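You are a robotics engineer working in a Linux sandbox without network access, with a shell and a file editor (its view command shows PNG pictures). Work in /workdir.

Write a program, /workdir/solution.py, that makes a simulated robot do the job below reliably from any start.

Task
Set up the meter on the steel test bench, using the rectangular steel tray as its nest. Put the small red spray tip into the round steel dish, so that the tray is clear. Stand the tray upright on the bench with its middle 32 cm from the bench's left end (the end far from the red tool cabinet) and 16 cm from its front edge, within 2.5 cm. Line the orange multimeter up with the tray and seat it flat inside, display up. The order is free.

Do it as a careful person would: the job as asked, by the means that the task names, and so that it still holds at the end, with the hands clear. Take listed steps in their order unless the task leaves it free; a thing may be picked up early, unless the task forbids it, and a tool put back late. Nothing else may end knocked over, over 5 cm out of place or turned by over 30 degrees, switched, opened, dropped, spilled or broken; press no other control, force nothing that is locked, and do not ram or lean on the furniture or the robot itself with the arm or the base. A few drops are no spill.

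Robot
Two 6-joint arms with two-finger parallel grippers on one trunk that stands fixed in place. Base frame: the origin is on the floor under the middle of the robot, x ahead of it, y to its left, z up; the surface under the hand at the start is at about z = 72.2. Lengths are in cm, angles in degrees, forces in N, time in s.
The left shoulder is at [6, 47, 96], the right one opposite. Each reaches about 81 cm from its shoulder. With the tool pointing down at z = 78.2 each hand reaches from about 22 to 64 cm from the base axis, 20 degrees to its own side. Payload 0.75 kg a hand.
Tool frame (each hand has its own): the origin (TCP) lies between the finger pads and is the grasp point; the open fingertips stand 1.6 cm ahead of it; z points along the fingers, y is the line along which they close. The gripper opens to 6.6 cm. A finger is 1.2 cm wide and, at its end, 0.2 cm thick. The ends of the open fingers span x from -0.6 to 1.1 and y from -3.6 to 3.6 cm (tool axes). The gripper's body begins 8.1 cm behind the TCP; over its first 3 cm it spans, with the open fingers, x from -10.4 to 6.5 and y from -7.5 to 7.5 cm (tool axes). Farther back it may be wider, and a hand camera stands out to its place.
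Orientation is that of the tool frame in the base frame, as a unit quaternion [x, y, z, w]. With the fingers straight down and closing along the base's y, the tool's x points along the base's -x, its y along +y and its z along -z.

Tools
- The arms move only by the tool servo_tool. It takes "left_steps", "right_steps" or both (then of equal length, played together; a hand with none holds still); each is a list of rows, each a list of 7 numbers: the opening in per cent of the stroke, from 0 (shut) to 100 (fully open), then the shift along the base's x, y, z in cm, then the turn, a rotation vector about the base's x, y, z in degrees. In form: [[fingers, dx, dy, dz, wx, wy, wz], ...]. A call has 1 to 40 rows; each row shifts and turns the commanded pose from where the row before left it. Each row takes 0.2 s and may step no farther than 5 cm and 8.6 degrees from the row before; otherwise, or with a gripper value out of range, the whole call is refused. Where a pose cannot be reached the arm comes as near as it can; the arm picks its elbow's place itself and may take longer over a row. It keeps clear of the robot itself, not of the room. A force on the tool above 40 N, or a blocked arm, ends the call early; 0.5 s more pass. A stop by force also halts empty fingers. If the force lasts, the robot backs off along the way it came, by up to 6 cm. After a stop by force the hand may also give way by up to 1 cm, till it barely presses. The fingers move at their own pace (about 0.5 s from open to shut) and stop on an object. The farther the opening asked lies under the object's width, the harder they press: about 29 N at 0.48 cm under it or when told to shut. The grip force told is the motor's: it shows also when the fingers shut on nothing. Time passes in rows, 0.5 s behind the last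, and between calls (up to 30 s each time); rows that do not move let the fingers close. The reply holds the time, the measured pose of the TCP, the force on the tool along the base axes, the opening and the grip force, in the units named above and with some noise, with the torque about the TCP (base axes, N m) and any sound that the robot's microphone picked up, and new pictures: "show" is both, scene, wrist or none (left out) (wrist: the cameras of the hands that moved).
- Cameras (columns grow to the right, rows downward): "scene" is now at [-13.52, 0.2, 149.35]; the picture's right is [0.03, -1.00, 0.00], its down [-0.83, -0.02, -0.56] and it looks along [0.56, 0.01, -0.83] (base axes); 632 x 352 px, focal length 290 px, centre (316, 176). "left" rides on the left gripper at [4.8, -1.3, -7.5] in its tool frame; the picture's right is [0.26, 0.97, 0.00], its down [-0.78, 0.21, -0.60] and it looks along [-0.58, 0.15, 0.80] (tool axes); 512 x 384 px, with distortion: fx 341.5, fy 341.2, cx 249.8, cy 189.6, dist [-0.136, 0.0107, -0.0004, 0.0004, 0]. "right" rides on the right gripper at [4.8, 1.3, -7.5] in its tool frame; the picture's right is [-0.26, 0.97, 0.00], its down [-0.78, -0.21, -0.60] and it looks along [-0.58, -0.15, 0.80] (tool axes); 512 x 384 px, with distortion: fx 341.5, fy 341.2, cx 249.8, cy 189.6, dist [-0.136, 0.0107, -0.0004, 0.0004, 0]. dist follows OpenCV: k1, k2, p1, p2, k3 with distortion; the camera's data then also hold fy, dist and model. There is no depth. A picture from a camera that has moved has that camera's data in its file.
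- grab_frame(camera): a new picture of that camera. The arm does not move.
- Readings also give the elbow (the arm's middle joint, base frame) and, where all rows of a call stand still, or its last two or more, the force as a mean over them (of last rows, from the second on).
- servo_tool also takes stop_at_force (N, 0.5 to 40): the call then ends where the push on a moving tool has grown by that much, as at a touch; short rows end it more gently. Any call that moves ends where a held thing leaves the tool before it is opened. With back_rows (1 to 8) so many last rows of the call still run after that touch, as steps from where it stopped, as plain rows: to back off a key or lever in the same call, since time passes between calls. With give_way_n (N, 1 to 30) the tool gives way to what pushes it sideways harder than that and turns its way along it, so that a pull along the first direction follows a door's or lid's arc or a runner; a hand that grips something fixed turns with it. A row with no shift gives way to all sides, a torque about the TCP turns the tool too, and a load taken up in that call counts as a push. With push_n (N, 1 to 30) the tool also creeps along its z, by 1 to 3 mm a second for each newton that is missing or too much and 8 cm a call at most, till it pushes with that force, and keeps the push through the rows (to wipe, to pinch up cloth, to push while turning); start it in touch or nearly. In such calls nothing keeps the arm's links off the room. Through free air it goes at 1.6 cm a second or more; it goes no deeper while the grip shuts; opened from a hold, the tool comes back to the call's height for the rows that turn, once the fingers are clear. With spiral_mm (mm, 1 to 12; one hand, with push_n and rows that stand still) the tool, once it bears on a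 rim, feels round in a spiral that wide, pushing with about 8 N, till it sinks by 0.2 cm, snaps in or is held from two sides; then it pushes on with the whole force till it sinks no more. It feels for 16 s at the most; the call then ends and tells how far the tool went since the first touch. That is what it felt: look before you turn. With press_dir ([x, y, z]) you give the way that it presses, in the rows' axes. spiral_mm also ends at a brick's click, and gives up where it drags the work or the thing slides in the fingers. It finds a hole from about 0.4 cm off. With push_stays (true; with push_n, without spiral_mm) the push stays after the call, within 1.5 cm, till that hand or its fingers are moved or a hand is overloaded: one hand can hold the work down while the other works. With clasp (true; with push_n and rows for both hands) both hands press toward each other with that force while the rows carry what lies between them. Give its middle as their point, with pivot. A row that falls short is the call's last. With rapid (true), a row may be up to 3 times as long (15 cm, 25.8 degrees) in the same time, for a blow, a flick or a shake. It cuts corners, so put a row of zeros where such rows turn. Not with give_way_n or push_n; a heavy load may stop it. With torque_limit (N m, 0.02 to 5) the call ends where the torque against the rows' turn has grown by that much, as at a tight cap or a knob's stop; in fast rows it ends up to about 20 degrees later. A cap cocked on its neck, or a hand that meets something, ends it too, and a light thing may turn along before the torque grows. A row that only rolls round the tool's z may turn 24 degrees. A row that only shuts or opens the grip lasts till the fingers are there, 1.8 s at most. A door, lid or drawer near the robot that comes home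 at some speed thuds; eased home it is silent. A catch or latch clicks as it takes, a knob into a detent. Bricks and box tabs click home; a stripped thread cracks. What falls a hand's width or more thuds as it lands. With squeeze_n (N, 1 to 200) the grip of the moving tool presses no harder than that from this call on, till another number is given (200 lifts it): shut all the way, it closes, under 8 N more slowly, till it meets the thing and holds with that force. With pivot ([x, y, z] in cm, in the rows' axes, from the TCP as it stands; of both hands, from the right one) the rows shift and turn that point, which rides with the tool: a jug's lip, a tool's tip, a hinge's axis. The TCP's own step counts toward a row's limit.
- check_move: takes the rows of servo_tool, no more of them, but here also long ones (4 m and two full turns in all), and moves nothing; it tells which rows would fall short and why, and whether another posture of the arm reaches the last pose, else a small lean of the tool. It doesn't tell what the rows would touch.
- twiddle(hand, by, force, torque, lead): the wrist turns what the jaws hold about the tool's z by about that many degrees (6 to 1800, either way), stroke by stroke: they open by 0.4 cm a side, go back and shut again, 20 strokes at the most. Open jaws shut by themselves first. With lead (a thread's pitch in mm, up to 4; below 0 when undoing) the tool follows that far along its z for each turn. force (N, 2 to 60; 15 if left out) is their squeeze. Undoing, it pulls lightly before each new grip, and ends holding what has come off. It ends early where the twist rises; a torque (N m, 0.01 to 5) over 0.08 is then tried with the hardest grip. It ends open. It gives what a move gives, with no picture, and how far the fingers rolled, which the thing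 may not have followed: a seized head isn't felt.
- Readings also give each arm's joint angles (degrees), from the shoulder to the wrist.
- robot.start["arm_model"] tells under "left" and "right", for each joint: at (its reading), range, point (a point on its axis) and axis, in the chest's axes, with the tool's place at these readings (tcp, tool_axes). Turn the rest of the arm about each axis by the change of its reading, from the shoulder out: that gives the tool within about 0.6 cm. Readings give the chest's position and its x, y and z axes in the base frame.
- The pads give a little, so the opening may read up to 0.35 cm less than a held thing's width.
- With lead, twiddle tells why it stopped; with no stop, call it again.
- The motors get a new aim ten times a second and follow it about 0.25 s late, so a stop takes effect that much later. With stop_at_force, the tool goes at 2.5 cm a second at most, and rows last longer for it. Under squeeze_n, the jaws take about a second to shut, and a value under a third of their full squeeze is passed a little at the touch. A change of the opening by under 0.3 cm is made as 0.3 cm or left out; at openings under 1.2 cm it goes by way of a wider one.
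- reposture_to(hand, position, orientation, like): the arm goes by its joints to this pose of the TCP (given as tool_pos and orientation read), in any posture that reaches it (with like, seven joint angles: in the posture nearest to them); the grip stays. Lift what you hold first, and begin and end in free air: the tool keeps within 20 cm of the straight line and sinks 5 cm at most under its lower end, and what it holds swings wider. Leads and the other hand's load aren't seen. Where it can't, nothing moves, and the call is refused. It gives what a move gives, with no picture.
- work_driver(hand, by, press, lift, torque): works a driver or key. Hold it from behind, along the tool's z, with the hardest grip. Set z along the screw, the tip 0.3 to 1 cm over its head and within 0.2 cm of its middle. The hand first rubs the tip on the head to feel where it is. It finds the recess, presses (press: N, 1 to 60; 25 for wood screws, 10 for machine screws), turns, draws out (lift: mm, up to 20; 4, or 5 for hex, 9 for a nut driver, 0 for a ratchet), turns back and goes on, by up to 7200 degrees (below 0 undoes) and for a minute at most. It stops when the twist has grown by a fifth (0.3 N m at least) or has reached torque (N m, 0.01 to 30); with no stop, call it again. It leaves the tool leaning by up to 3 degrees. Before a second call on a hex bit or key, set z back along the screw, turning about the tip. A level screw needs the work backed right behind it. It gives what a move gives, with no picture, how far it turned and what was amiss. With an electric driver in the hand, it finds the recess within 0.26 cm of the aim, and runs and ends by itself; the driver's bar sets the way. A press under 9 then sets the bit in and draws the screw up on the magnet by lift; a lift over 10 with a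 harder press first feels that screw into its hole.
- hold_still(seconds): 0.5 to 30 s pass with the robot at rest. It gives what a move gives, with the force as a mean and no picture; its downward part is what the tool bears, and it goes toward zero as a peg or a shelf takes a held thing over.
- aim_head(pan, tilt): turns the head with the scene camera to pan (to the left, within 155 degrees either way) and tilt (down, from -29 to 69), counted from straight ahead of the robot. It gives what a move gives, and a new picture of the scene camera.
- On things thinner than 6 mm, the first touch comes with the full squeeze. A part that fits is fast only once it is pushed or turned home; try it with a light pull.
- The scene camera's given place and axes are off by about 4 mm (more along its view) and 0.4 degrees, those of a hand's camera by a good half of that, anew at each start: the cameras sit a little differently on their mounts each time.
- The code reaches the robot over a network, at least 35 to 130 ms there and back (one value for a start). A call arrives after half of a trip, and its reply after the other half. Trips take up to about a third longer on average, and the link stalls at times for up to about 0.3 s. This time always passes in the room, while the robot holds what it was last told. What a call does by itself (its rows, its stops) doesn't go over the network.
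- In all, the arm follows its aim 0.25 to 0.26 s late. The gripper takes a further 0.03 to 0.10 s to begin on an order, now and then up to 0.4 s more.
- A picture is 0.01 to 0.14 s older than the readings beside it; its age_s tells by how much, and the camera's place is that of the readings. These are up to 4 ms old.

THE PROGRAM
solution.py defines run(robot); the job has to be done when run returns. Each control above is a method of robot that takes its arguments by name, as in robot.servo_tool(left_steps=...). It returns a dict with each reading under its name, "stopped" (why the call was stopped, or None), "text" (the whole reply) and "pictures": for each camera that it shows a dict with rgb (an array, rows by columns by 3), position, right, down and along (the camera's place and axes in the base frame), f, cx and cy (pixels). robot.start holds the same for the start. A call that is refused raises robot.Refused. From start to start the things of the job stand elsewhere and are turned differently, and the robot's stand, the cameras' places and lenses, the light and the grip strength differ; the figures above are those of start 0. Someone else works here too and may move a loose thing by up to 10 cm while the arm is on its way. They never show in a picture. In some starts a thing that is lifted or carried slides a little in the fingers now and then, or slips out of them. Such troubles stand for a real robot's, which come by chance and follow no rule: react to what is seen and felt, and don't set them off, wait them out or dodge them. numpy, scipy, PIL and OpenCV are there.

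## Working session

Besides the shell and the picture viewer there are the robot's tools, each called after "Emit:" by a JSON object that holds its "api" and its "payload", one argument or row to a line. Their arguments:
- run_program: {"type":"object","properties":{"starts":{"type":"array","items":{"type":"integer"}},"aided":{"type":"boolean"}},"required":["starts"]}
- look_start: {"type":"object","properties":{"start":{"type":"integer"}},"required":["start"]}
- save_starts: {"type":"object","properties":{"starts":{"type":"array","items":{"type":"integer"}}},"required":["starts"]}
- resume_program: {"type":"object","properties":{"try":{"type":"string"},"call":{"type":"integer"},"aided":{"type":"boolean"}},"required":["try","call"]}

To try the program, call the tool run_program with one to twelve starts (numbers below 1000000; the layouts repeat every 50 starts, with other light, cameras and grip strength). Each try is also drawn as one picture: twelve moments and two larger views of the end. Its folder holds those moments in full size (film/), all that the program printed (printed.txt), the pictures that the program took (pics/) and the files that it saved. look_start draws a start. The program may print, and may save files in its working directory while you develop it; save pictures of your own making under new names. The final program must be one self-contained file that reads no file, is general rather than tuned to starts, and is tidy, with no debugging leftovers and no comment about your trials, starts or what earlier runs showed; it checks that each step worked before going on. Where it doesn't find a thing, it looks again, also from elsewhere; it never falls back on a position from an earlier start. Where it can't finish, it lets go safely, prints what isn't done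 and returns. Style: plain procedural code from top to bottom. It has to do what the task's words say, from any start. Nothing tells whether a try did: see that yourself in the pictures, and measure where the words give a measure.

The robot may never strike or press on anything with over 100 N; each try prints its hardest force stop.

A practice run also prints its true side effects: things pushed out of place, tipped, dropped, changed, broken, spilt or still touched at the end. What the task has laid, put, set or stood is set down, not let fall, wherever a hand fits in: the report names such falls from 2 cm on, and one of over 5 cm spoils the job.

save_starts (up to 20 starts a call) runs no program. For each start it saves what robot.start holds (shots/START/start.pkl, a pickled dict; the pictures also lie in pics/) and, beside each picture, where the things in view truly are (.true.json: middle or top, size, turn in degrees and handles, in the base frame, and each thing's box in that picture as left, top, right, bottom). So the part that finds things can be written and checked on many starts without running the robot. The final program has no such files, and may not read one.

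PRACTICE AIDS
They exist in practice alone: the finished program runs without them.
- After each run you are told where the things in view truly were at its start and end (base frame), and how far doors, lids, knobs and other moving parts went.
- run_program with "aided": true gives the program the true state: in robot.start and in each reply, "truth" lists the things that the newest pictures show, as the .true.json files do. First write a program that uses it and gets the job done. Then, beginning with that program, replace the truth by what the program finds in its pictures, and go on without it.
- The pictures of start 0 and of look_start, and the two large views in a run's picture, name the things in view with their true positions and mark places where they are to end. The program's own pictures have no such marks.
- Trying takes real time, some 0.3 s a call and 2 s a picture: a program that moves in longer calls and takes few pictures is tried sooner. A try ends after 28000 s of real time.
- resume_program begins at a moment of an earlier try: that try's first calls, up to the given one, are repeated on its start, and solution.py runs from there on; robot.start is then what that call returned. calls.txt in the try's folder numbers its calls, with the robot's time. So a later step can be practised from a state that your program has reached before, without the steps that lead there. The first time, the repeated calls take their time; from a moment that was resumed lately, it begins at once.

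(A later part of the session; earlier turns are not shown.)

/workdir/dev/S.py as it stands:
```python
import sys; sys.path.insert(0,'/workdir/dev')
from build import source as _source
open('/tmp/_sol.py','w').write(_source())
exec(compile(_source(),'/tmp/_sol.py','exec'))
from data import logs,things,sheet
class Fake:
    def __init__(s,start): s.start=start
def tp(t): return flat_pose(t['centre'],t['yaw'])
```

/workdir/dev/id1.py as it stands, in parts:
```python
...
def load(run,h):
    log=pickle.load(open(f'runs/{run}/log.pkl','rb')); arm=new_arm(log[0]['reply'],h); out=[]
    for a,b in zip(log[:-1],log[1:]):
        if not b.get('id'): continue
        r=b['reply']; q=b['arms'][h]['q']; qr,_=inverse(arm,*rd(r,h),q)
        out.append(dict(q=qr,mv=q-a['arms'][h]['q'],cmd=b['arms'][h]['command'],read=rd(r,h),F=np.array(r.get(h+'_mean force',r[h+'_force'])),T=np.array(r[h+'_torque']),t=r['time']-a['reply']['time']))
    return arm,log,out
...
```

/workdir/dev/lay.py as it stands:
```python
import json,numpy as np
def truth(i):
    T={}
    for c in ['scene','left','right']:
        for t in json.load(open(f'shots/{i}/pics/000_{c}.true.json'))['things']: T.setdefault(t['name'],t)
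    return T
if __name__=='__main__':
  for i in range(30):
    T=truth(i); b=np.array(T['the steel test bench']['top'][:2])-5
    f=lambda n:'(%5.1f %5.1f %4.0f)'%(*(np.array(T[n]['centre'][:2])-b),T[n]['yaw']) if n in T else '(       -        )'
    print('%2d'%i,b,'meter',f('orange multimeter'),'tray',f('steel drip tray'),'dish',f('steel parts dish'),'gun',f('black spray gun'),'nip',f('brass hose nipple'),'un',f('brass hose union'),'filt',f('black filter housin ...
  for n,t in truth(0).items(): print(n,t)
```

```bash
cd /workdir; cat > dev/z2.py <<'EOF'
from x1 import *
import glob
for d in sorted(glob.glob('runs/%s'%sys.argv[1])):
    log=pickle.load(open(d+'/log.pkl','rb')); out=[]; n=0
    for k,e in enumerate(log[2:],2):
        J=e['job']; r=e['reply']; on=norm(J['left']['push'])+norm(J['right']['push'])>0
        n=n+1 if on else 0
        if r.get('stopped'): out.append('STOP(%s %s)'%(r['stopped'][15:17],r['stopped'].split('(')[1][:1])+' |'); n=0
        elif on: out.append('%d/%d'%(norm(r['left_force']),norm(r['right_force']))+('(q3 %d %d)'%(np.degrees(J['left']['q'][2]),np.degrees(J['right']['q'][2])) if n==1 or n%6==0 else ''))
    print(d[5:],*out)
EOF
python3 dev/z2.py '02[03]_*'
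```

```text
020_start0
020_start13 36/26(q3 84 134) 20/20 19/19 13/19 18/25 17/26(q3 99 122) 17/27 18/28 17/27 17/30 19/30 19/30(q3 117 85) 24/12 26/33
020_start2
020_start22 33/24(q3 95 117) 19/20 13/17 15/19 14/17 16/26(q3 102 112) 15/25 16/25 16/26 15/28 15/30 18/31(q3 125 75) 13/28 29/32
020_start26
020_start7 39/32(q3 91 115) 22/21 20/19 18/20 17/19 18/27(q3 97 110) 17/27 17/29 17/29 17/30 18/30 16/34(q3 122 67) 18/25 22/11 23/39
023_start0 37/29(q3 73 121) 21/20 31/21 STOP(4  l) | 31/26(q3 77 118) 38/28(q3 79 114) 23/24 STOP(2  l) | 14/9(q3 76 114) 37/23(q3 79 113) 20/23 15/20 STOP(4  l) | 30/19(q3 84 112) 36/26(q3 81 112) 21/26 34/24 STOP(4  l) | 32/19(q3 82 112) 37/24(q3 81 113) 17/23 35/23 STOP(5  l) | 32/18(q3 83 113) 36/22(q3 81 114) 17/23 33/22 32/13 STOP(4  l) |
023_start1 STOP(4  l) | STOP(3  l) | STOP(3  l) | STOP(3  l) | STOP(3  l) | STOP(4  l) | STOP(3  l) | STOP(3  l) |
023_start12 35/23(q3 71 129) 16/19 17/17 STOP(4  l) | 24/15(q3 72 129) 37/25(q3 71 129) 19/22 26/21 STOP(4  l) | 34/15(q3 72 128) 36/24(q3 70 129) 18/20 18/18 STOP(4  l) | 24/16(q3 71 128) 36/22(q3 69 129) 18/24 15/20 STOP(3  l) | 24/17(q3 71 129) 33/19(q3 70 129) 16/18 17/11 STOP(4  l) | 29/16(q3 71 129)
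023_start17 STOP(3  l) | 37/25(q3 66 120) 17/21 18/17 STOP(4  l) | 29/18(q3 68 119) 33/26(q3 63 120) 18/19 33/22 STOP(4  l) | 35/15(q3 65 120) 39/29(q3 65 121) 16/19 17/24 STOP(4  l) | 37/14(q3 66 121)
023_start2 33/25(q3 92 123) 19/21 28/21 19/19 16/15 17/26(q3 100 120) 16/27 17/28 17/29 18/29 17/30 20/20(q3 127 93) 22/20 29/35
023_start26 STOP(4  l) | STOP(3  l) | STOP(3  l) | STOP(4  l) | STOP(3  l) | STOP(3  l) | STOP(3  l) |
023_start3 STOP(3  l) | STOP(3  l) | STOP(3  l) | STOP(3  l) | STOP(3  l) | STOP(3  l) | STOP(3  l) | STOP(3  l) | STOP(3  l) |
023_start4 STOP(25 r) | STOP(25 r) | STOP(25 r) | STOP(25 r) | STOP(5  r) | STOP(3  r) | STOP(25 r) | STOP(25 r) | STOP(25 r) | STOP(3  r) | STOP(3  r) |
023_start5 33/25(q3 80 135) 19/24 13/23 STOP(4  l) | 30/16(q3 82 135) 35/20(q3 80 135) 18/22 32/21 25/17 STOP(4  l) | 21/12(q3 82 136) 36/26(q3 80 136) 12/22 25/20 31/16 STOP(3  l) | 21/10(q3 82 138) 33/24(q3 81 138) 13/22 27/21 STOP(4  l) | 29/15(q3 83 138) 39/28(q3 81 139) 18/27 31/25 STOP(5  l) | 28/14(q3 83 140) 37/28(q3 81 140) 20/22 16/19 STOP(4  l) | 19/12(q3 83 140)
023_start6 STOP(3  l) | 37/25(q3 69 128) 20/21 34/24 STOP(6  l) | 32/14(q3 71 129) 38/27(q3 67 129) 13/21 34/21 STOP(5  l) | 33/16(q3 69 129) STOP(3  l) | STOP(3  l) | STOP(3  l) | STOP(3  l) | STOP(3  l) |
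```

```bash
cd /workdir; grep -n "clasp=True" -r dev/*.py runs/0*/solution.py | cut -c1-220 | head; python3 dev/lay.py | head -30 | cut -c1-40 | awk '{printf "%s %s %s %s| ", $1,$2,$3,$4}'; echo; grep -l "clasp=True" runs/0*/solution.py | head -3 | while read f; do d=$(dirname $f); echo $d; tail -25 $d/printed.txt | cut -c1-250; done
```

```text
dev/ex6.py:59:        rep=robot.servo_tool(left_steps=[[g,*(np.array(l)/n).tolist(),0,0,0]]*n,right_steps=[[g,*(np.array(r)/n).tolist(),0,0,0]]*n,clasp=True,push_n=force,pivot=(mid-job['right']['read'][0]).tolist(),show=
runs/009_start25/solution.py:430:        rep=robot.servo_tool(left_steps=[[g,*(np.array(l)/n).tolist(),0,0,0]]*n,right_steps=[[g,*(np.array(r)/n).tolist(),0,0,0]]*n,clasp=True,push_n=force,pivot=(mid-job['right']['read']
runs/010_start25/solution.py:431:        rep=robot.servo_tool(left_steps=[[g,*(np.array(l)/n).tolist(),0,0,0]]*n,right_steps=[[g,*(np.array(r)/n).tolist(),0,0,0]]*n,clasp=True,push_n=force,pivot=(mid-job['right']['read']
0 [32. 10.] meter| 1 [47. 5.] meter| 2 [32. 10.] meter| 3 [37. 10.] meter| 4 [37. 5.] meter| 5 [37. 5.] meter| 6 [32. 5.] meter| 7 [37. 15.] meter| 8 [37. 5.] meter| 9 [42. 5.] meter| 10 [32. 10.] meter| 11 [37. 5.] meter| 12 [37. 5.] meter| 13 [37. 10.] meter| 14 [37. 10.] meter| 15 [37. 10.] meter| 16 [37. 10.] meter| 17 [32. 5.] meter| 18 [42. 5.] meter| 19 [37. 5.] meter| 20 [37. 5.] meter| 21 [37. 5.] meter| 22 [37. 15.] meter| 23 [37. 10.] meter| 24 [42. 5.] meter| 25 [37. 10.] meter| 26 [37. 5.] meter| 27 [37. 10.] meter| 28 [42. 5.] meter| 29 [37. 5.] meter| 
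runs/009_start25
      stopped None ['stops so far: 1, the hardest at 40 N']
side meter [39.2, -11.2, 75.0] 31.0 0 t 38.0
     left tip [36.45  3.8  82.13] cmd-read [-4.8  -3.74 -7.89] dq [  5.92  11.8    1.8   29.06  -0.57 -31.16] F [-10.2  31.1   1.4] w 4.71
     right tip [36.56 -3.56 83.  ] cmd-read [-6.11 -7.24 -8.85] dq [ -3.42   5.65  22.89  51.91  11.92 -64.36] F [ 9.3 -5.1 -0.1] w 4.86
      stopped None ['stops so far: 1, the hardest at 40 N']
side meter [39.2, -11.2, 75.0] 31.0 0 t 40.6
     left tip [33.48 -1.43 82.27] cmd-read [-1.75  1.42 -7.97] dq [ -1.38   9.5    6.3   29.56   3.63 -37.66] F [-10.8  30.8   0. ] w 4.73
     right tip [33.46 -8.74 83.17] cmd-read [-3.06 -2.11 -9.07] dq [ -1.42  13.85   8.39  39.71  12.22 -49.56] F [ 8.1 -5.1 -2. ] w 4.86
      stopped None ['stops so far: 1, the hardest at 40 N']
down meter [39.2, -11.2, 75.0] 31.0 0 t 42.9
     left tip [33.76 -2.03 80.57] cmd-read [-2.07  1.95 -6.3 ] dq [ -1.48   6.7    6.7   23.66   4.73 -30.76] F [-2.1 24.1 10.1] w 4.8
     right tip [33.69 -9.22 81.63] cmd-read [-3.28 -1.66 -7.55] dq [ -0.92  11.95   7.5   33.53  12.72 -42.08] F [  3.6 -17.3   3. ] w 4.73
      stopped None ['stops so far: 1, the hardest at 40 N']
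down meter [39.2, -11.2, 75.0] 31.0 0 t 44.7
     left tip [33.71 -1.98 78.47] cmd-read [-2.11  1.92 -4.2 ] dq [ -1.48   4.1    6.71  19.77   5.63 -26.77] F [-4.4 23.9  8.7] w 4.8
     right tip [33.71 -9.26 79.54] cmd-read [-3.33 -1.65 -5.48] dq [ -1.02   8.75   7.39  26.61  12.72 -34.66] F [ -0.1 -17.4   4.6] w 4.77
      stopped None ['stops so far: 1, the hardest at 40 N']
down meter [39.2, -11.2, 75.0] 31.0 0 t 46.5
     left tip [33.49 -2.   76.38] cmd-read [-1.97  1.95 -2.1 ] dq [ -1.58   1.5    6.81  15.66   6.13 -22.16] F [-5.4 26.3 10.3] w 4.82
     right tip [33.51 -9.26 77.49] cmd-read [-3.17 -1.67 -3.44] dq [ -1.22   5.55   7.39  20.11  12.42 -27.56] F [ -1.8 -17.1   4.4] w 4.77
      stopped None ['stops so far: 1, the hardest at 40 N']
down meter [39.3, -10.9, 75.0] 31.0 0 t 48.4
     left tip [33.46 -2.12 75.26] cmd-read [-1.98  2.05 -0.99] dq [ -1.68  -0.2    6.9   12.06   6.23 -18.06] F [-4.8 20.1 12.3] w 4.88
     right tip [33.65 -8.92 77.21] cmd-read [-3.3  -1.95 -3.19] dq [ -1.12   4.55   7.29  15.32  11.22 -22.37] F [ -1.6 -14.6  12.1] w 4.64
      stopped None ['stops so far: 1, the hardest at 40 N']
runs/010_start25
      stopped None ['stops so far: 1, the hardest at 40 N']
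side meter [33.8, -4.0, 75.0] 84.0 1 t 34.2
     left tip [33.95  1.08 74.6 ] cmd-read [-2.36 -1.   -0.24] dq [  0.74   1.68   3.8   19.66   5.64 -22.73] F [-8.9 29.   6.9] w 5.17
     right tip [32.69 -8.98 74.79] cmd-read [-2.68 -1.9  -1.26] dq [ -2.08   2.63   9.77  27.18  13.87 -35.22] F [  9.3  -4.2 -10.3] w 5.17
      stopped None ['stops so far: 1, the hardest at 40 N']
side meter [30.8, -9.1, 75.1] 82.0 0 t 36.9
     left tip [31.19 -4.15 74.61] cmd-read [ 0.56  4.18 -0.2 ] dq [ -6.26  -1.32  10.1   22.66   9.54 -31.03] F [-8.  32.7  7.8] w 5.19
     right tip [ 29.49 -14.05  74.9 ] cmd-read [ 0.42  3.12 -1.4 ] dq [  0.33   8.33  -3.13  15.78  11.57 -20.23] F [  9.5  -6.5 -14.4] w 5.21
      stopped None ['stops so far: 1, the hardest at 40 N']
down meter [30.9, -9.2, 75.0] 82.0 0 t 38.0
     left tip [31.29 -4.11 74.43] cmd-read [ 0.49  4.15 -0.01] dq [ -6.26  -1.52  10.3   23.16   9.64 -31.12] F [ 3.4 -2.  -0.6] w 5.02
     right tip [ 29.63 -14.24  74.9 ] cmd-read [ 0.29  3.3  -1.4 ] dq [  0.62   8.33  -3.33  15.58  11.57 -19.43] F [-1.5 -0.6  0.1] w 5.04
      stopped stopped in row 3 (left hand): the force on the tool passed its limit at 40 N (the readings are from after the stop); the commanded pose is now the measured one ['stops so far: 2, the hardest at 40 N', 'stopped in row 3 (left hand): the 
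down meter [31.4, -9.2, 75.0] 82.0 0 t 39.3
     left tip [31.8  -4.19 74.33] cmd-read [0.02 4.23 0.1 ] dq [ -5.96  -2.02  11.2   24.06   9.94 -31.22] F [ 2.6 -1.6  0.9] w 5.17
     right tip [ 30.08 -14.2   74.55] cmd-read [-0.16  3.26 -1.05] dq [  1.02   7.43  -2.53  15.18  11.47 -18.93] F [ 2.2 -0.6  0.1] w 5.15
      stopped stopped in row 4 (left hand): the force on the tool passed its limit at 40 N (the readings are from after the stop); the commanded pose is now the measured one ['stops so far: 3, the hardest at 40 N', 'stopped in row 4 (left hand): the 
down meter [31.9, -9.2, 75.0] 81.0 0 t 40.7
     left tip [32.37 -4.18 74.38] cmd-read [-0.5   4.22  0.06] dq [ -5.66  -2.22  11.8   25.36  10.04 -32.02] F [-0.1  2.3  1.6] w 5.15
     right tip [ 30.61 -14.2   74.57] cmd-read [-0.67  3.26 -1.07] dq [  1.22   7.33  -2.03  14.98  11.97 -18.63] F [3.9 1.6 1.9] w 5.13
      stopped stopped in row 4 (left hand): the force on the tool passed its limit at 40 N (the readings are from after the stop); the commanded pose is now the measured one ['stops so far: 4, the hardest at 40 N', 'stopped in row 4 (left hand): the 
down meter [32.3, -9.2, 75.0] 81.0 0 t 42.1
     left tip [32.88 -4.16 74.38] cmd-read [-0.97  4.2   0.07] dq [ -5.36  -2.42  12.4   26.36  10.14 -32.32] F [0.3 0.9 1.2] w 5.1
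     right tip [ 31.06 -14.2   74.59] cmd-read [-1.11  3.24 -1.08] dq [  1.32   7.23  -1.53  15.48  12.57 -19.03] F [ 0.1 -0.2  1.9] w 5.1
      stopped stopped in row 4 (left hand): the force on the tool passed its limit at 40 N (the readings are from after the stop); the commanded pose is now the measured one ['stops so far: 5, the hardest at 40 N', 'stopped in row 4 (left hand): the 
```

```bash
cd /workdir && ls && wc -l src/*.py && cat src/b_arm.py
```

```text
dev
pics
runs
shots
solution.py
src
src_v0
src_v1
src_v2
start0
viz
  396 src/a_see.py
  269 src/b_arm.py
  225 src/c_plan.py
  443 src/d_job.py
 1333 total


# ---------------------------------------------------------------- the arms

HANDS = ("left", "right")
JOINTS = [0, 1, 3, 4, 5, 6]
SAG = np.array([0.0, 0.027, 0.009, 0.035, 0.023, 0.0])          # degrees for each cm of lever
FRICTION = np.array([0.14, 0.43, 0.26, 0.03, 0.15, 0.13])       # degrees, without load
STIFFNESS = np.array([230.0, 240.0, 510.0, 90.0, 200.0, 50.0])  # N cm for each degree
# What an arm's readings may be off by: its joints, its camera's place and axes, and a shift against the head camera.
OFFSETS = np.r_[1.0, 0.7, 0.7, 2.2, 2.2, 2.5, [0.2] * 3, [0.35] * 3, [0.7] * 3]
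SLOTS = {"left": slice(0, 15), "right": slice(15, 30), "meter": slice(30, 33), "tray": slice(33, 36)}
OPENING = 6.6


def aim(toward, lean, roll=0.0):
    """Tool axes with the fingers leaning from straight down toward a heading."""
    n, lean = heading(toward), np.radians(lean)
    z = n * np.sin(lean) - UP * np.cos(lean)
    x = -n * np.cos(lean) - UP * np.sin(lean)
    return np.c_[x, np.cross(z, x), z] @ spin(UP * np.radians(roll))


def new_job(robot):
    """All that is known: the arms, the things, and one Kalman filter over their errors."""
    start = robot.start
    job = {"robot": robot, "doubt": np.diag(np.r_[OFFSETS, OFFSETS, np.ones(6)] ** 2)}
    job.update(dict.fromkeys(("bench", "goal", "meter", "tray", "likely tray", "dish", "tip")))
    chest, axes = np.array(start["chest position"]), np.array(start["chest axes"])
    for hand in HANDS:
        model = start["arm_model"][hand]
        job[hand] = {"at": np.radians(model["at"])[JOINTS], "range": np.radians(model["range"])[JOINTS],
                     "points": chest + np.array(model["point"])[JOINTS] @ axes,
                     "axes": unit(np.array(model["axis"])[JOINTS] @ axes),
                     "tcp": chest + np.array(model["tcp"]) @ axes,
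                     "tool": Rot.from_matrix((np.array(model["tool_axes"]) @ axes).T).as_matrix(),
                     "error": np.zeros(15), "touch": np.zeros(3), "grip": 100.0}
    take(job, start)
    for hand in HANDS:
        relax(job[hand])
    return job


def forward(arm, q):
    """Tool place, tool axes, Jacobian and joint places at these joint angles."""
    turn, shift, axes, points = np.eye(3), np.zeros(3), [], []
    for axis, point, angle in zip(arm["axes"], arm["points"], q - arm["at"]):
        axes.append(turn @ axis)
        points.append(turn @ point + shift)
        step = spin(axes[-1] * angle)
        turn, shift = step @ turn, step @ (shift - points[-1]) + points[-1]
    p, axes, points = turn @ arm["tcp"] + shift, np.array(axes), np.array(points)
    return p, turn @ arm["tool"], np.vstack([np.cross(axes, p - points).T, axes.T]), points


def inverse(arm, p, tool, q):
    """Joint angles near q for a pose."""
    scale = np.r_[1, 1, 1, 20, 20, 20]
    for _ in range(40):
        at, axes, jac, _ = forward(arm, q)
        miss = np.r_[p - at, spin_of(tool @ axes.T)] * scale
        if norm(miss) < 0.005:
            break
        jac = jac * scale[:, None]
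        step = np.linalg.solve(jac.T @ jac + 0.5 * np.eye(6), jac.T @ miss)
        q = np.clip(q + step * min(1, 0.3 / np.abs(step).max()), *arm["range"].T)
    return q


def error_map(arm, q):
    """How an arm's offsets shift and turn its camera about the tool point (cm, degrees)."""
    _, tool, jac, _ = forward(arm, q)
    m = np.zeros((6, 15))
    m[:, :6] = jac * np.r_[[np.pi / 180] * 3, 1, 1, 1][:, None]
    m[:3, 6:9], m[3:, 9:12], m[:3, 12:] = tool, tool, np.eye(3)
    return m


def tool_error(arm, q):
    e = error_map(arm, q) @ (arm["error"] * np.r_[[1] * 6, [0] * 6, [1] * 3])
    return e[:3], spin(np.radians(e[3:]))


def lead(arm, q):
    """The pose to command so that the soft joints come to rest at q and press with the arm's push."""
    p, tool, jac, points = forward(arm, q)
    sag = SAG * jac[2]
    load = np.cross(jac[3:].T, p + tool @ arm["touch"] - points) @ arm["push"] / STIFFNESS
    friction = FRICTION + 0.45 * np.abs(sag + 0.5 * load)
    return forward(arm, q + np.radians(sag + load + arm["slack"] * friction + arm["bias"]))[:2]


def relax(arm):
    """The arm's command is now the one that holds it where it is."""
    arm["slack"], arm["bias"], arm["push"] = np.zeros(6), np.zeros(6), np.zeros(3)
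    arm["command"] = lead(arm, arm["q"])


def take(job, reply):
    """Notes a reply's readings, corrected by what is known of each arm's offsets."""
    fresh = reply is not job.get("reply")  # DEV
    job["reply"] = reply
    for hand in HANDS:
        arm = job[hand]
        arm["read"] = np.array(reply[hand + "_tool_pos"]), Rot.from_quat(reply[hand + "_orientation"]).as_matrix()
        arm["q"] = inverse(arm, *arm["read"], np.radians(reply[hand + "_joint angles"])[JOINTS])
        shift, turn = tool_error(arm, arm["q"])
        arm["p"], arm["R"] = arm["read"][0] + shift, turn @ arm["read"][1]
        arm["width"] = reply[hand + "_gripper_width"]
    if fresh: LOG.append(dict(reply=reply, job=copy.deepcopy({k: v for k, v in job.items() if k not in ("robot", "reply", "clutter")})))  # DEV


def between(a, b, t):
    return a[0] + t * (b[0] - a[0]), spin(t * spin_of(b[1] @ a[1].T)) @ a[1]


def row_count(a, b, step, turn):
    return int(max(1, np.ceil(norm(b[0] - a[0]) / step), np.ceil(np.degrees(norm(spin_of(b[1] @ a[1].T))) / turn)))


def play(job, commands, show, rest, **options):
    """Sends a list of commanded poses for each hand. False if the robot stopped short."""
    rows = {hand: [] for hand in commands}
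    for poses in zip(*commands.values()):
        n = max(row_count(job[hand]["command"], pose, 4.8, 8.4) for hand, pose in zip(commands, poses))
        for hand, pose in zip(commands, poses):
            p, tool = job[hand]["command"]
            row = np.r_[pose[0] - p, np.degrees(spin_of(pose[1] @ tool.T))] / n
            rows[hand] += [[job[hand]["grip"], *row.tolist()]] * n
            job[hand]["command"] = pose
    for hand in rows:
        rows[hand] += [[job[hand]["grip"], 0, 0, 0, 0, 0, 0]] * rest
    total = max(map(len, rows.values()))
    for first in range(0, total, 40):
        steps = {hand + "_steps": part[first:first + 40] for hand, part in rows.items()}
        take(job, job["robot"].servo_tool(show=show if first + 40 >= total else "none", **steps, **options))
        if job["reply"]["stopped"]:
            print("Stopped:", job["reply"]["stopped"])
            for hand in commands:
                relax(job[hand])
            return False
    return True


def move(job, ways, step=3.5, show="none", rest=1, learn=0.6, **options):
    """Takes each hand through its list of poses, and learns from what it then misses the last one by."""
    legs = {hand: list(zip([(job[hand]["p"], job[hand]["R"])] + way, way)) for hand, way in ways.items()}
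    counts = np.max([[row_count(a, b, step, min(6.5, 3 * step)) for a, b in way] for way in legs.values()], axis=0)
    commands, aims = {hand: [] for hand in ways}, {}
    for hand in ways:
        arm, q = job[hand], job[hand]["q"]
        for (a, b), n in zip(legs[hand], counts):
            for k in range(n):
                before, (p, tool) = q, between(a, b, (k + 1) / n)
                for _ in range(2):
                    shift, turn = tool_error(arm, q)
                    q = inverse(arm, p - shift, turn.T @ tool, q)
                arm["slack"] = np.clip(arm["slack"] + np.degrees(q - before) / 0.1, -1, 1)
                commands[hand].append(lead(arm, q))
        aims[hand] = q
    if not play(job, commands, show, rest, **options):
        return False
    for hand in ways:
        miss = np.degrees(aims[hand] - job[hand]["q"]) * [0, 1, 1, 0, 1, 0]
        job[hand]["bias"] = np.clip(job[hand]["bias"] + learn * miss, -1.5, 1.5)
        job[hand]["miss"] = ways[hand][-1][0] - job[hand]["p"]  # DEV
    print("   #%d" % (len(LOG) - 1), *["%s %s %s F%d" % (h[0], job[h]["miss"], np.degrees(job[h]["q"][3:]).round(), norm(job["reply"][h + "_force"])) for h in ways])  # DEV
    return all(norm(way[-1][0] - job[hand]["p"]) < 2.5 for hand, way in ways.items())


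def set_grip(job, hand, width):
    job[hand]["grip"] = 100 * width / OPENING
    return play(job, {hand: []}, "none", 4)


def travel(job, poses, show="none"):
    """Takes hands to these poses by a way that lies above everything on the bench."""
    def raised(p, tool):
        return np.r_[p[:2], max(p[2], BENCH_Z + 18)], tool

    return move(job, {hand: [raised(job[hand]["p"], job[hand]["R"]), raised(*pose), pose] for hand, pose in poses.items()},
                step=4.2, show=show, rest=2, learn=0.3)


def hand_balls(width):
    """Balls [x, y, z, radius] in tool axes that cover a hand."""
    finger = [[0.2, 0.1, 1.2, 0.6], [0.3, 0.3, 0, 0.9], [0.5, 0.6, -1.7, 1.3], [0.7, 0.8, -3.8, 1.9], [0.5, 1.2, -6.5, 2.2]]
    body = [[0, y, -9.8, 2.4] for y in (-5.3, -2, 2, 5.3)]
    body += [[4.6, 0, -8.3, 1.9], [-4, 0, -13, 2.2], [-8, 0, -11.5, 3.0], [0, 0, -14, 3.5], [0, 0, -19, 3.5]]
    return np.array([[x, side * (width / 2 + y), z, r] for side in (-1, 1) for x, y, z, r in finger] + body)


def mask_balls(pic, points, radii):
    depth = (points - pic["position"]) @ pic["along"]
    for centre, radius, far in zip(np.round(project(pic, points)).astype(int), radii, depth):
        if far > 3:
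            cv2.circle(pic["free"], centre.tolist(), int(radius * pic["f"] / far + 0.5), 0, -1)


def scene_picture(job):
    """The newest scene picture, with 1 in "free" where the robot does not hide the bench."""
    pic = job["reply"]["pictures"]["scene"]
    pic = dict(pic, free=np.ones(pic["rgb"].shape[:2], np.float32))
    for arm in (job[hand] for hand in HANDS):
        balls, joints = hand_balls(arm["width"]), forward(arm, arm["q"])[3]
        mask_balls(pic, arm["p"] + balls[:, :3] @ arm["R"].T, balls[:, 3] + 0.4)
        mask_balls(pic, np.linspace(joints[[1, 2]], joints[[2, 4]], 10).reshape(-1, 3), [4.5] * 20)
    platform = np.array([[x, y, PLATFORM[2]] for x in (PLATFORM[0] + 0.8, -15) for y in (-60, 60)])
    cv2.fillConvexPoly(pic["free"], cv2.convexHull(project(pic, platform).astype(np.int32)), 0)
    return pic


def hand_picture(job, hand):
    """A hand's newest picture, its place corrected by the arm's offsets, with 0 in "free" where hands are."""
    arm, other, pic = job[hand], job[HANDS[hand == "left"]], job["reply"]["pictures"][hand]
    tcp, tool = arm["read"]
    free = np.ones(pic["rgb"].shape[:2], np.float32)
    finger = np.linspace([[-0.55, 0, 2.0], [1.0, 0, 1.9], [1.0, 0.4, 1.9], [-0.55, 0.4, 2.0]],
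                         [[-2.3, 0, -5.5], [4.0, 0, -5.5], [4.0, 3.3, -5.5], [-2.3, 3.3, -5.5]], 9).reshape(-1, 3)
    for side in (-1, 1):
        points = tcp + (finger + [0, arm["width"] / 2 - 0.12, 0]) * [1, side, 1] @ tool.T
        cv2.fillConvexPoly(free, cv2.convexHull(project(pic, points).astype(np.int32)), 0)
    e = error_map(arm, arm["q"]) @ arm["error"]
    turn = spin(np.radians(e[3:]))
    pic = dict(pic, free=free, position=tcp + e[:3] + turn @ (pic["position"] - tcp), pivot=tcp + e[:3],
               **{name: turn @ pic[name] for name in ("right", "down", "along")})
    balls = hand_balls(other["width"])
    mask_balls(pic, other["p"] + balls[:, :3] @ other["R"].T, balls[:, 3] + 0.3)
    return pic


def note(job, name, pose):
    """Takes a thing's pose from the head camera, unless that only confirms what is known more exactly."""
    known, slot = job[name], SLOTS[name]
    if name == "tray" and known is not None and norm(pose[:2] - known[:2]) < 0.6 and abs(wrap(pose[3] - known[3], 180)) < 4:
        job["doubt"][slot, slot] += np.diag([0.02, 0.02, 0.3])
        return
    job[name] = pose
    job["doubt"][slot], job["doubt"][:, slot] = 0, 0
    job["doubt"][slot, slot] = np.diag([0.1, 0.1, 0.6] if name == "meter" else [0.25, 0.15, 2.5])


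def observe(job, hand, name, least_view=0.2):
    """Refines a thing's pose and an arm's offsets by that hand's picture. False if it does not show it there."""
    arm, known, pic = job[hand], job[name], hand_picture(job, hand)
    if name == "tray":
        pic = without(pic, job["meter"], METER)
    effect = np.zeros((6, 6))
    effect[:3, :3], effect[:3, 5] = np.eye(3), np.radians(np.cross(UP, known[:3] - pic["pivot"]))
    effect[[3, 4, 5], [5, 3, 4]] = 1
    m = np.zeros((6, 36))
    m[:, SLOTS[hand]], m[[0, 1, 3], SLOTS[name]] = -effect @ error_map(arm, arm["q"]), np.eye(3)
    job["doubt"][SLOTS[hand], SLOTS[hand]] += np.diag((0.08 * OFFSETS) ** 2)
    expected = m @ job["doubt"] @ m.T + np.diag(np.square([0.08, 0.08, 0.08, 0.3, 0.25, 0.25]))
    spread = 1.2 * np.sqrt(np.diag(expected)) + [0.3, 0.3, 0.2, 1, 0.7, 0.7]
    fit = fit_meter(pic, known, spread, pic["pivot"]) if name == "meter" else fit_vessel(pic, TRAY, known, spread, pic["pivot"])
    miss, weight = fit["pose"] - known, np.linalg.inv(expected + fit["doubt"])
    print("   observe", hand, name, miss, "view %.2f found %.2f chi %.1f" % (fit["view"], fit["found"], miss @ weight @ miss), np.sqrt(np.diag(fit["doubt"])))  # DEV
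    if fit["view"] < least_view or fit["found"] < 0.7 or miss @ weight @ miss > 45:
        return False
    gain = job["doubt"] @ m.T @ weight
    job["doubt"] = job["doubt"] - gain @ m @ job["doubt"]
    for key, slot in SLOTS.items():
        if key in HANDS:
            job[key]["error"] += (gain @ miss)[slot]
        elif job[key] is not None:
            job[key][[0, 1, 3]] += (gain @ miss)[slot]
    take(job, job["reply"])
    return True
```

```bash
cd /workdir && cat src/c_plan.py
```

```text
# ---------------------------------------------------------------- planning

UPPER_ARM, FOREARM, HAND = 30.6, 30.0, 20.0
LEVELS = np.array([-0.6, 3.6, 4.3, 5.7, 9.0, 11.8, 30.0])
CLASP_HEIGHT, CLASP_LEAN = 3.1, 52
GYRATION = 8.2  # how far out from its middle the meter rubs on the bench
SIDE = {"left": 1, "right": -1}
FINGERTIP = {hand: np.array([0.2, SIDE[hand] * OPENING / 2, 1.6]) for hand in HANDS}  # the lower one in a clasp
SHUT_TIP = np.array([0.2, 0, 1.6])
SLIDE, OVER_RIM = 0.6, 4.3  # heights at which things are carried


def ramp(value, easy, limit):
    """A cost: 0 while a value is easy, 1 at its limit, and more beyond."""
    return np.maximum((value - easy) / (limit - easy), 0) ** 2


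def room(job, **instead):
    """How far each place on the grid lies from whatever is at least as tall as each of the levels."""
    meter, tray, dish, tip = ({**job, **instead}[name] for name in ("meter", "tray", "dish", "tip"))
    heights = job["clutter"].copy()
    if tip is not None:
        heights[norm(GRID - tip, axis=-1) < 1.2] = LEVELS[1]
    if tray is not None:
        heights[np.abs(beyond(GRID, tray, TRAY) + 0.1) < 0.3] = LEVELS[1]
    if dish is not None:
        heights[np.abs(norm(GRID - dish[:2], axis=-1) - DISH[0] + 0.3) < 0.5] = LEVELS[2]
    if meter is not None:
        heights[beyond(GRID, meter, METER) < 0] = LEVELS[3]
    heights[GRID[..., 0] < PLATFORM[0]] = LEVELS[5]
    return np.dstack([cv2.distanceTransform(np.uint8(heights < level - 0.01), cv2.DIST_L2, 5) / 2 for level in LEVELS])


def clearance(space, points):
    cells = np.clip(np.round((points[..., :2] - GRID[0, 0]) * 2).astype(int), 0, np.array(GRID.shape[:2]) - 1)
    above = np.float32(np.maximum(points[..., 2:] - BENCH_Z - LEVELS, 0))
    return np.sqrt((space[cells[..., 0], cells[..., 1]] ** 2 + above ** 2).min(-1))


def hand_cost(job, hand, p, tool, space, width=OPENING):
    """How near poses bring an arm to its reach, to its joints' limits, to a straight wrist, or to other things."""
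    x, y, z = np.moveaxis(tool, -1, 0)
    out = p - HAND * z - job[hand]["points"][1]
    far, level, ahead = norm(out, axis=-1), norm(out[..., :2], axis=-1), unit(out * [1, 1, 0])
    dip = np.arccos(np.clip((far ** 2 + FOREARM ** 2 - UPPER_ARM ** 2) / (2 * far * FOREARM), -1, 1))
    dip = (dip - np.arctan2(out[..., 2], level))[..., None]
    forearm = ahead * np.cos(dip) - UP * np.sin(dip)
    hinge = unit(np.cross(forearm, z))
    twist, bend, roll = (np.degrees(np.arccos(np.clip((a * b).sum(-1), -1, 1)))
                         for a, b in ((hinge, np.cross(UP, ahead)), (forearm, z), (hinge, y)))
    balls = hand_balls(width)
    gaps = clearance(space, p[..., None, :] + balls[:, :3] @ np.swapaxes(tool, -1, -2)) - balls[:, 3]
    return (ramp(far, 51, 58) + ramp(level, 25, 14) + ramp(bend, 32, 13) + ramp(bend, 100, 122) + ramp(twist, 110, 160)
            + ramp(roll, 120, 165) + ramp(gaps, 0.5 + 0.6 * balls[:, 3], 0.15 * balls[:, 3]).max(-1))


def crowding(path, space):
    """How near the meter comes to other things along paths [waypoint, path, pose], beyond how near it lies at first."""
    gaps = clearance(space + 9 * (LEVELS < 0), place(outline(METER[0], -METER[1], METER[1], 0, 2.0, 1.5)[0], path)).min(-1)
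    return ramp(gaps[1:] + np.maximum(1.2 - gaps[0], 0), 2.2, 0.8).max(0)


def plan_view(job, hand, target):
    """The cost of a pose from which a hand's camera has a point in the middle of its picture, and that pose."""
    toward = bearing(target - job[hand]["points"][1])
    options = np.array([(turn, lean) for turn in (0, -20, 20, -40, 40) for lean in (0, 10, 20, 30)])
    tools = np.array([aim(toward + turn, lean) for turn, lean in options])
    places = target - tools @ [-10.5, 2.5 * SIDE[hand], 17.5]
    costs = hand_cost(job, hand, places, tools, room(job)) + np.abs(options) @ [0.002, 0.005]
    return costs.min(), (places[costs.argmin()], tools[costs.argmin()])


def raised(pose, height):
    return pose * [1, 1, 0, 1, 0, 0] + np.r_[0, 0, BENCH_Z + height, 0, 0, 0]


def aligned(pose, other):
    """The other pose, with that of its two headings which lies nearer to this one's."""
    return raised(other + np.round((pose - other) / 180) * [0, 0, 0, 180, 0, 0], 0)


def turned(pose, other):
    """This pose, lined up with the other where it lies."""
    return pose * [1, 1, 0, 0, 0, 0] + aligned(pose, other) * [0, 0, 1, 1, 0, 0]


def clasp_pose(pose, hand, toward, gap=0.0, lift=0.0):
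    """The pose of a hand that heads this way with its lower fingertip at the middle of the meter's long side."""
    outward = heading(pose[..., 3]) * SIDE[hand] * np.sign(heading(pose[..., 3])[..., 1:2])
    point = outward * (METER[0] + gap + 0.56 * np.abs(np.cross(outward, heading(toward))[..., 2:])) + UP * CLASP_HEIGHT
    point = point + np.cross(np.radians(pose[..., [4, 5, 3]]) * [1, 1, 0], point)
    tool = aim(toward, CLASP_LEAN, -90 * SIDE[hand])
    return pose[..., :3] + point + UP * lift - tool @ FINGERTIP[hand], tool


def plan_carry(job, starts, end, space):
    """For poses of the meter: the effort of turning it there between both hands, lifting it and carrying it to an
    end pose, and the heading that each hand best keeps on the way."""
    ends, ready = aligned(starts, end), turned(starts, end)
    path = np.vstack([np.linspace(starts, raised(ready, SLIDE), 3),
                      np.linspace(raised(ready, OVER_RIM), raised(ends, OVER_RIM), 4), [raised(ends, 1.4)]])
    effort, towards = crowding(path[:3], space), {}
    for hand in HANDS:
        options = wrap(end[3] - 90, 180) - 90 * SIDE[hand] + np.arange(-15, 16, 5)
        costs = [(hand_cost(job, hand, *clasp_pose(starts, hand, toward, 1.0), space)
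                  + hand_cost(job, hand, *clasp_pose(path, hand, toward), space).max(0)) / 2
                 + ramp(np.abs(wrap(toward - starts[:, 3], 180)), 8, 35) + ramp(abs(wrap(toward - end[3], 180)), 0, 30)
                 for toward in options]
        effort, towards[hand] = np.maximum(effort, np.min(costs, axis=0)), options[np.argmin(costs, axis=0)]
    return effort, towards


def seat_effort(job, starts):
    """How hard it is to seat the meter from these poses, once the tray is in its place."""
    return plan_carry(job, starts, job["goal"], room(job, meter=None, tip=None, tray=job["goal"]))[0]


def staging_place(job):
    """Where the meter is best taken from: beside the tray's place, within easy reach of both hands."""
    return flat_pose([max(job["goal"][0] - 5, PLATFORM[0] + 13), job["goal"][1] - 19], job["goal"][3])


def staging_cost(job, poses):
    return (np.tanh(seat_effort(job, poses)) + np.abs(wrap(poses[:, 3] - job["goal"][3], 180)) / 30
            + norm(poses[:, :2] - staging_place(job)[:2], axis=1) / 15)


def push_path(meter, pushes):
    """How the meter slides and turns ahead of a fingertip, and where that fingertip goes, from just short of it.
    Each push is the heading of a side, how far from its middle and how long."""
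    side, along, length = pushes.T
    travel = np.linspace(0, length, 5)
    turn = travel * along / GYRATION ** 2
    path = np.tile(raised(meter, 0), turn.shape + (1,))
    path[..., :3] -= (travel * np.sinc(turn / 2 / np.pi))[..., None] * heading(meter[3] + side + np.degrees(turn) / 2)
    path[..., 3] += np.degrees(turn)
    outward, half = heading(path[..., 3] + side), np.where(side % 180, METER[1], METER[0])
    finger = path[..., :3] + outward * (half + 1.1)[:, None] + np.cross(UP, outward) * along[:, None] + 1.4 * UP
    return path, np.vstack([finger[:1] + 1.5 * outward[:1], finger])


def push_options(job, meter):
    """The pushes that can be made on a meter at this pose: for each its cost, where it ends, the hand and its axes."""
    space = room(job, meter=None)
    pushes = np.array([(side, along * (2.7 if side % 180 else 5.8), length) for side in range(0, 360, 90)
                       for along in np.linspace(-1, 1, 7) for length in (2.5, 5, 7.5, 10)])
    path, finger = push_path(meter, pushes)
    stances = [(hand, turn, lean) for hand in HANDS for turn in (0, -40, 40, -80, 80) for lean in (0, 20)]
    tools = np.array([[aim(meter[3] + side + 180 + turn, lean) for side in range(0, 360, 90)] for _, turn, lean in stances])
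    tools = tools[:, pushes[:, 0].astype(int) // 90]
    costs = np.array([hand_cost(job, hand, (finger - tool @ SHUT_TIP)[[0, 2, 5]], tool, space, 0).max(0) + abs(turn) / 400
                      for (hand, turn, _), tool in zip(stances, tools)])
    risks = np.maximum(costs.min(0), crowding(path, space)) + ~on_bench(job["bench"], path[-1], 6)
    return [{"cost": 0.5 * risks[k], "end": path[-1, k], "push": pushes[k],
             "hand": stances[best][0], "tool": tools[best, k]} for k, best in enumerate(costs.argmin(0)) if risks[k] < 1]


def plan_push(job, meter, depth):
    """The first of the best few pushes that bring the meter nearer to being seated, and the cost after them."""
    options = push_options(job, meter)
    if not options:
        return None, np.inf
    costs = staging_cost(job, np.array([option["end"] for option in options])) + [option["cost"] for option in options]
    if depth > 1:
        for k in np.argsort(costs)[:6]:
            costs[k] = min(costs[k], 0.3 * costs[k] + 0.7 * (plan_push(job, options[k]["end"], depth - 1)[1] + options[k]["cost"] + 0.2))
    return options[costs.argmin()], costs.min()


def wall_pose(pose, wall, along, turn, lean, back=0.0):
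    """A hand's pose with its fingers astride one of the tray's walls, or drawn back from there."""
    point = heading(wall) * TRAY + heading(wall + 90) * along + UP * 1.3
    tool = aim(pose[3] + wall + turn, lean)
    return place(point[None], pose)[0] - tool @ [0.2, 0, 1.6 + back], tool


def plan_tray(job, end):
    """The hand and the grip on a wall by which the tray is best taken to this pose, or None."""
    grips = [(wall, along, turn, lean) for wall in range(0, 360, 90) for along in (0, -3, 3) for turn in (-90, 90)
             for lean in (0, 15, 30)]
    poses = [[wall_pose(pose, *grip) for grip in grips] for pose in np.linspace(job["tray"], end, 3)]
    places, tools = (np.array([[pose[k] for pose in row] for row in poses]) for k in (0, 1))
    awkward = np.array([0.002 * (wall % 180) + 0.04 * abs(along) + 0.005 * lean for wall, along, _, lean in grips])
    start, way = room(job, tray=None), room(job, tray=None, tip=None)
    costs = np.array([np.maximum(hand_cost(job, hand, places[0], tools[0], start, 4),
                                 hand_cost(job, hand, places, tools, way, 4).max(0)) + awkward for hand in HANDS])
    hand, k = np.unravel_index(costs.argmin(), costs.shape)
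    print("   plan_tray", HANDS[hand], grips[k], costs.min())  # DEV
    return (HANDS[hand], grips[k]) if costs.min() < 2 else None


def pinch_pose(spot, toward, lean, back=0.0):
    """A hand's pose with its fingertips at the disc of a tip that lies on this spot, or drawn back from there."""
    tool = aim(toward, lean)
    return spot + 0.65 * UP - tool @ (SHUT_TIP + [0.8 * np.sin(np.radians(lean)), 0, back]), tool


def plan_pinch(job, hand, spots, width, best_lean, space):
    """The cost, the spot, the heading and the lean of the best pinch at one of these spots."""
    toward = bearing(spots[0] - job[hand]["points"][1])
    options = [(spot, toward + turn, lean) for spot in spots for turn in range(-105, 106, 15) for lean in range(0, 46, 9)]
    costs = hand_cost(job, hand, *map(np.array, zip(*[pinch_pose(*option) for option in options])), space, width)
    costs += [0.05 * norm(spot - spots[0]) + 0.002 * abs(turned - toward) + 0.003 * lean + ramp(abs(lean - best_lean), 0, 45)
              for spot, turned, lean in options]
    return costs.min(), options[costs.argmin()]


def plan_drop(job, hand, best_lean):
    spots = at_height(job["dish"][:2], DISH_FLOOR + 0.4) + np.vstack([np.zeros(3), 2 * heading(np.arange(0, 360, 45))])
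    return plan_pinch(job, hand, spots, 4.0, best_lean, room(job, tip=None))


def plan_tip(job, spot):
    """The hand, the opening and the pinch by which the tip is best picked up for the dish, or None."""
    plans, space = [], room(job, tip=None)
    for hand in HANDS:
        reach, drop = plan_drop(job, hand, 15)
        for width in (5.4, 4.0):
            cost, pinch = plan_pinch(job, hand, [spot], width, drop[2], space)
            plans.append((reach + cost + 0.2 * (5.4 - width), hand, width, pinch))
    best = min(plans, key=lambda plan: plan[0])
    print("   plan_tip", best, plan_drop(job, best[1], best[3][2]))  # DEV
    return best[1:] if best[0] < 5 else None
```

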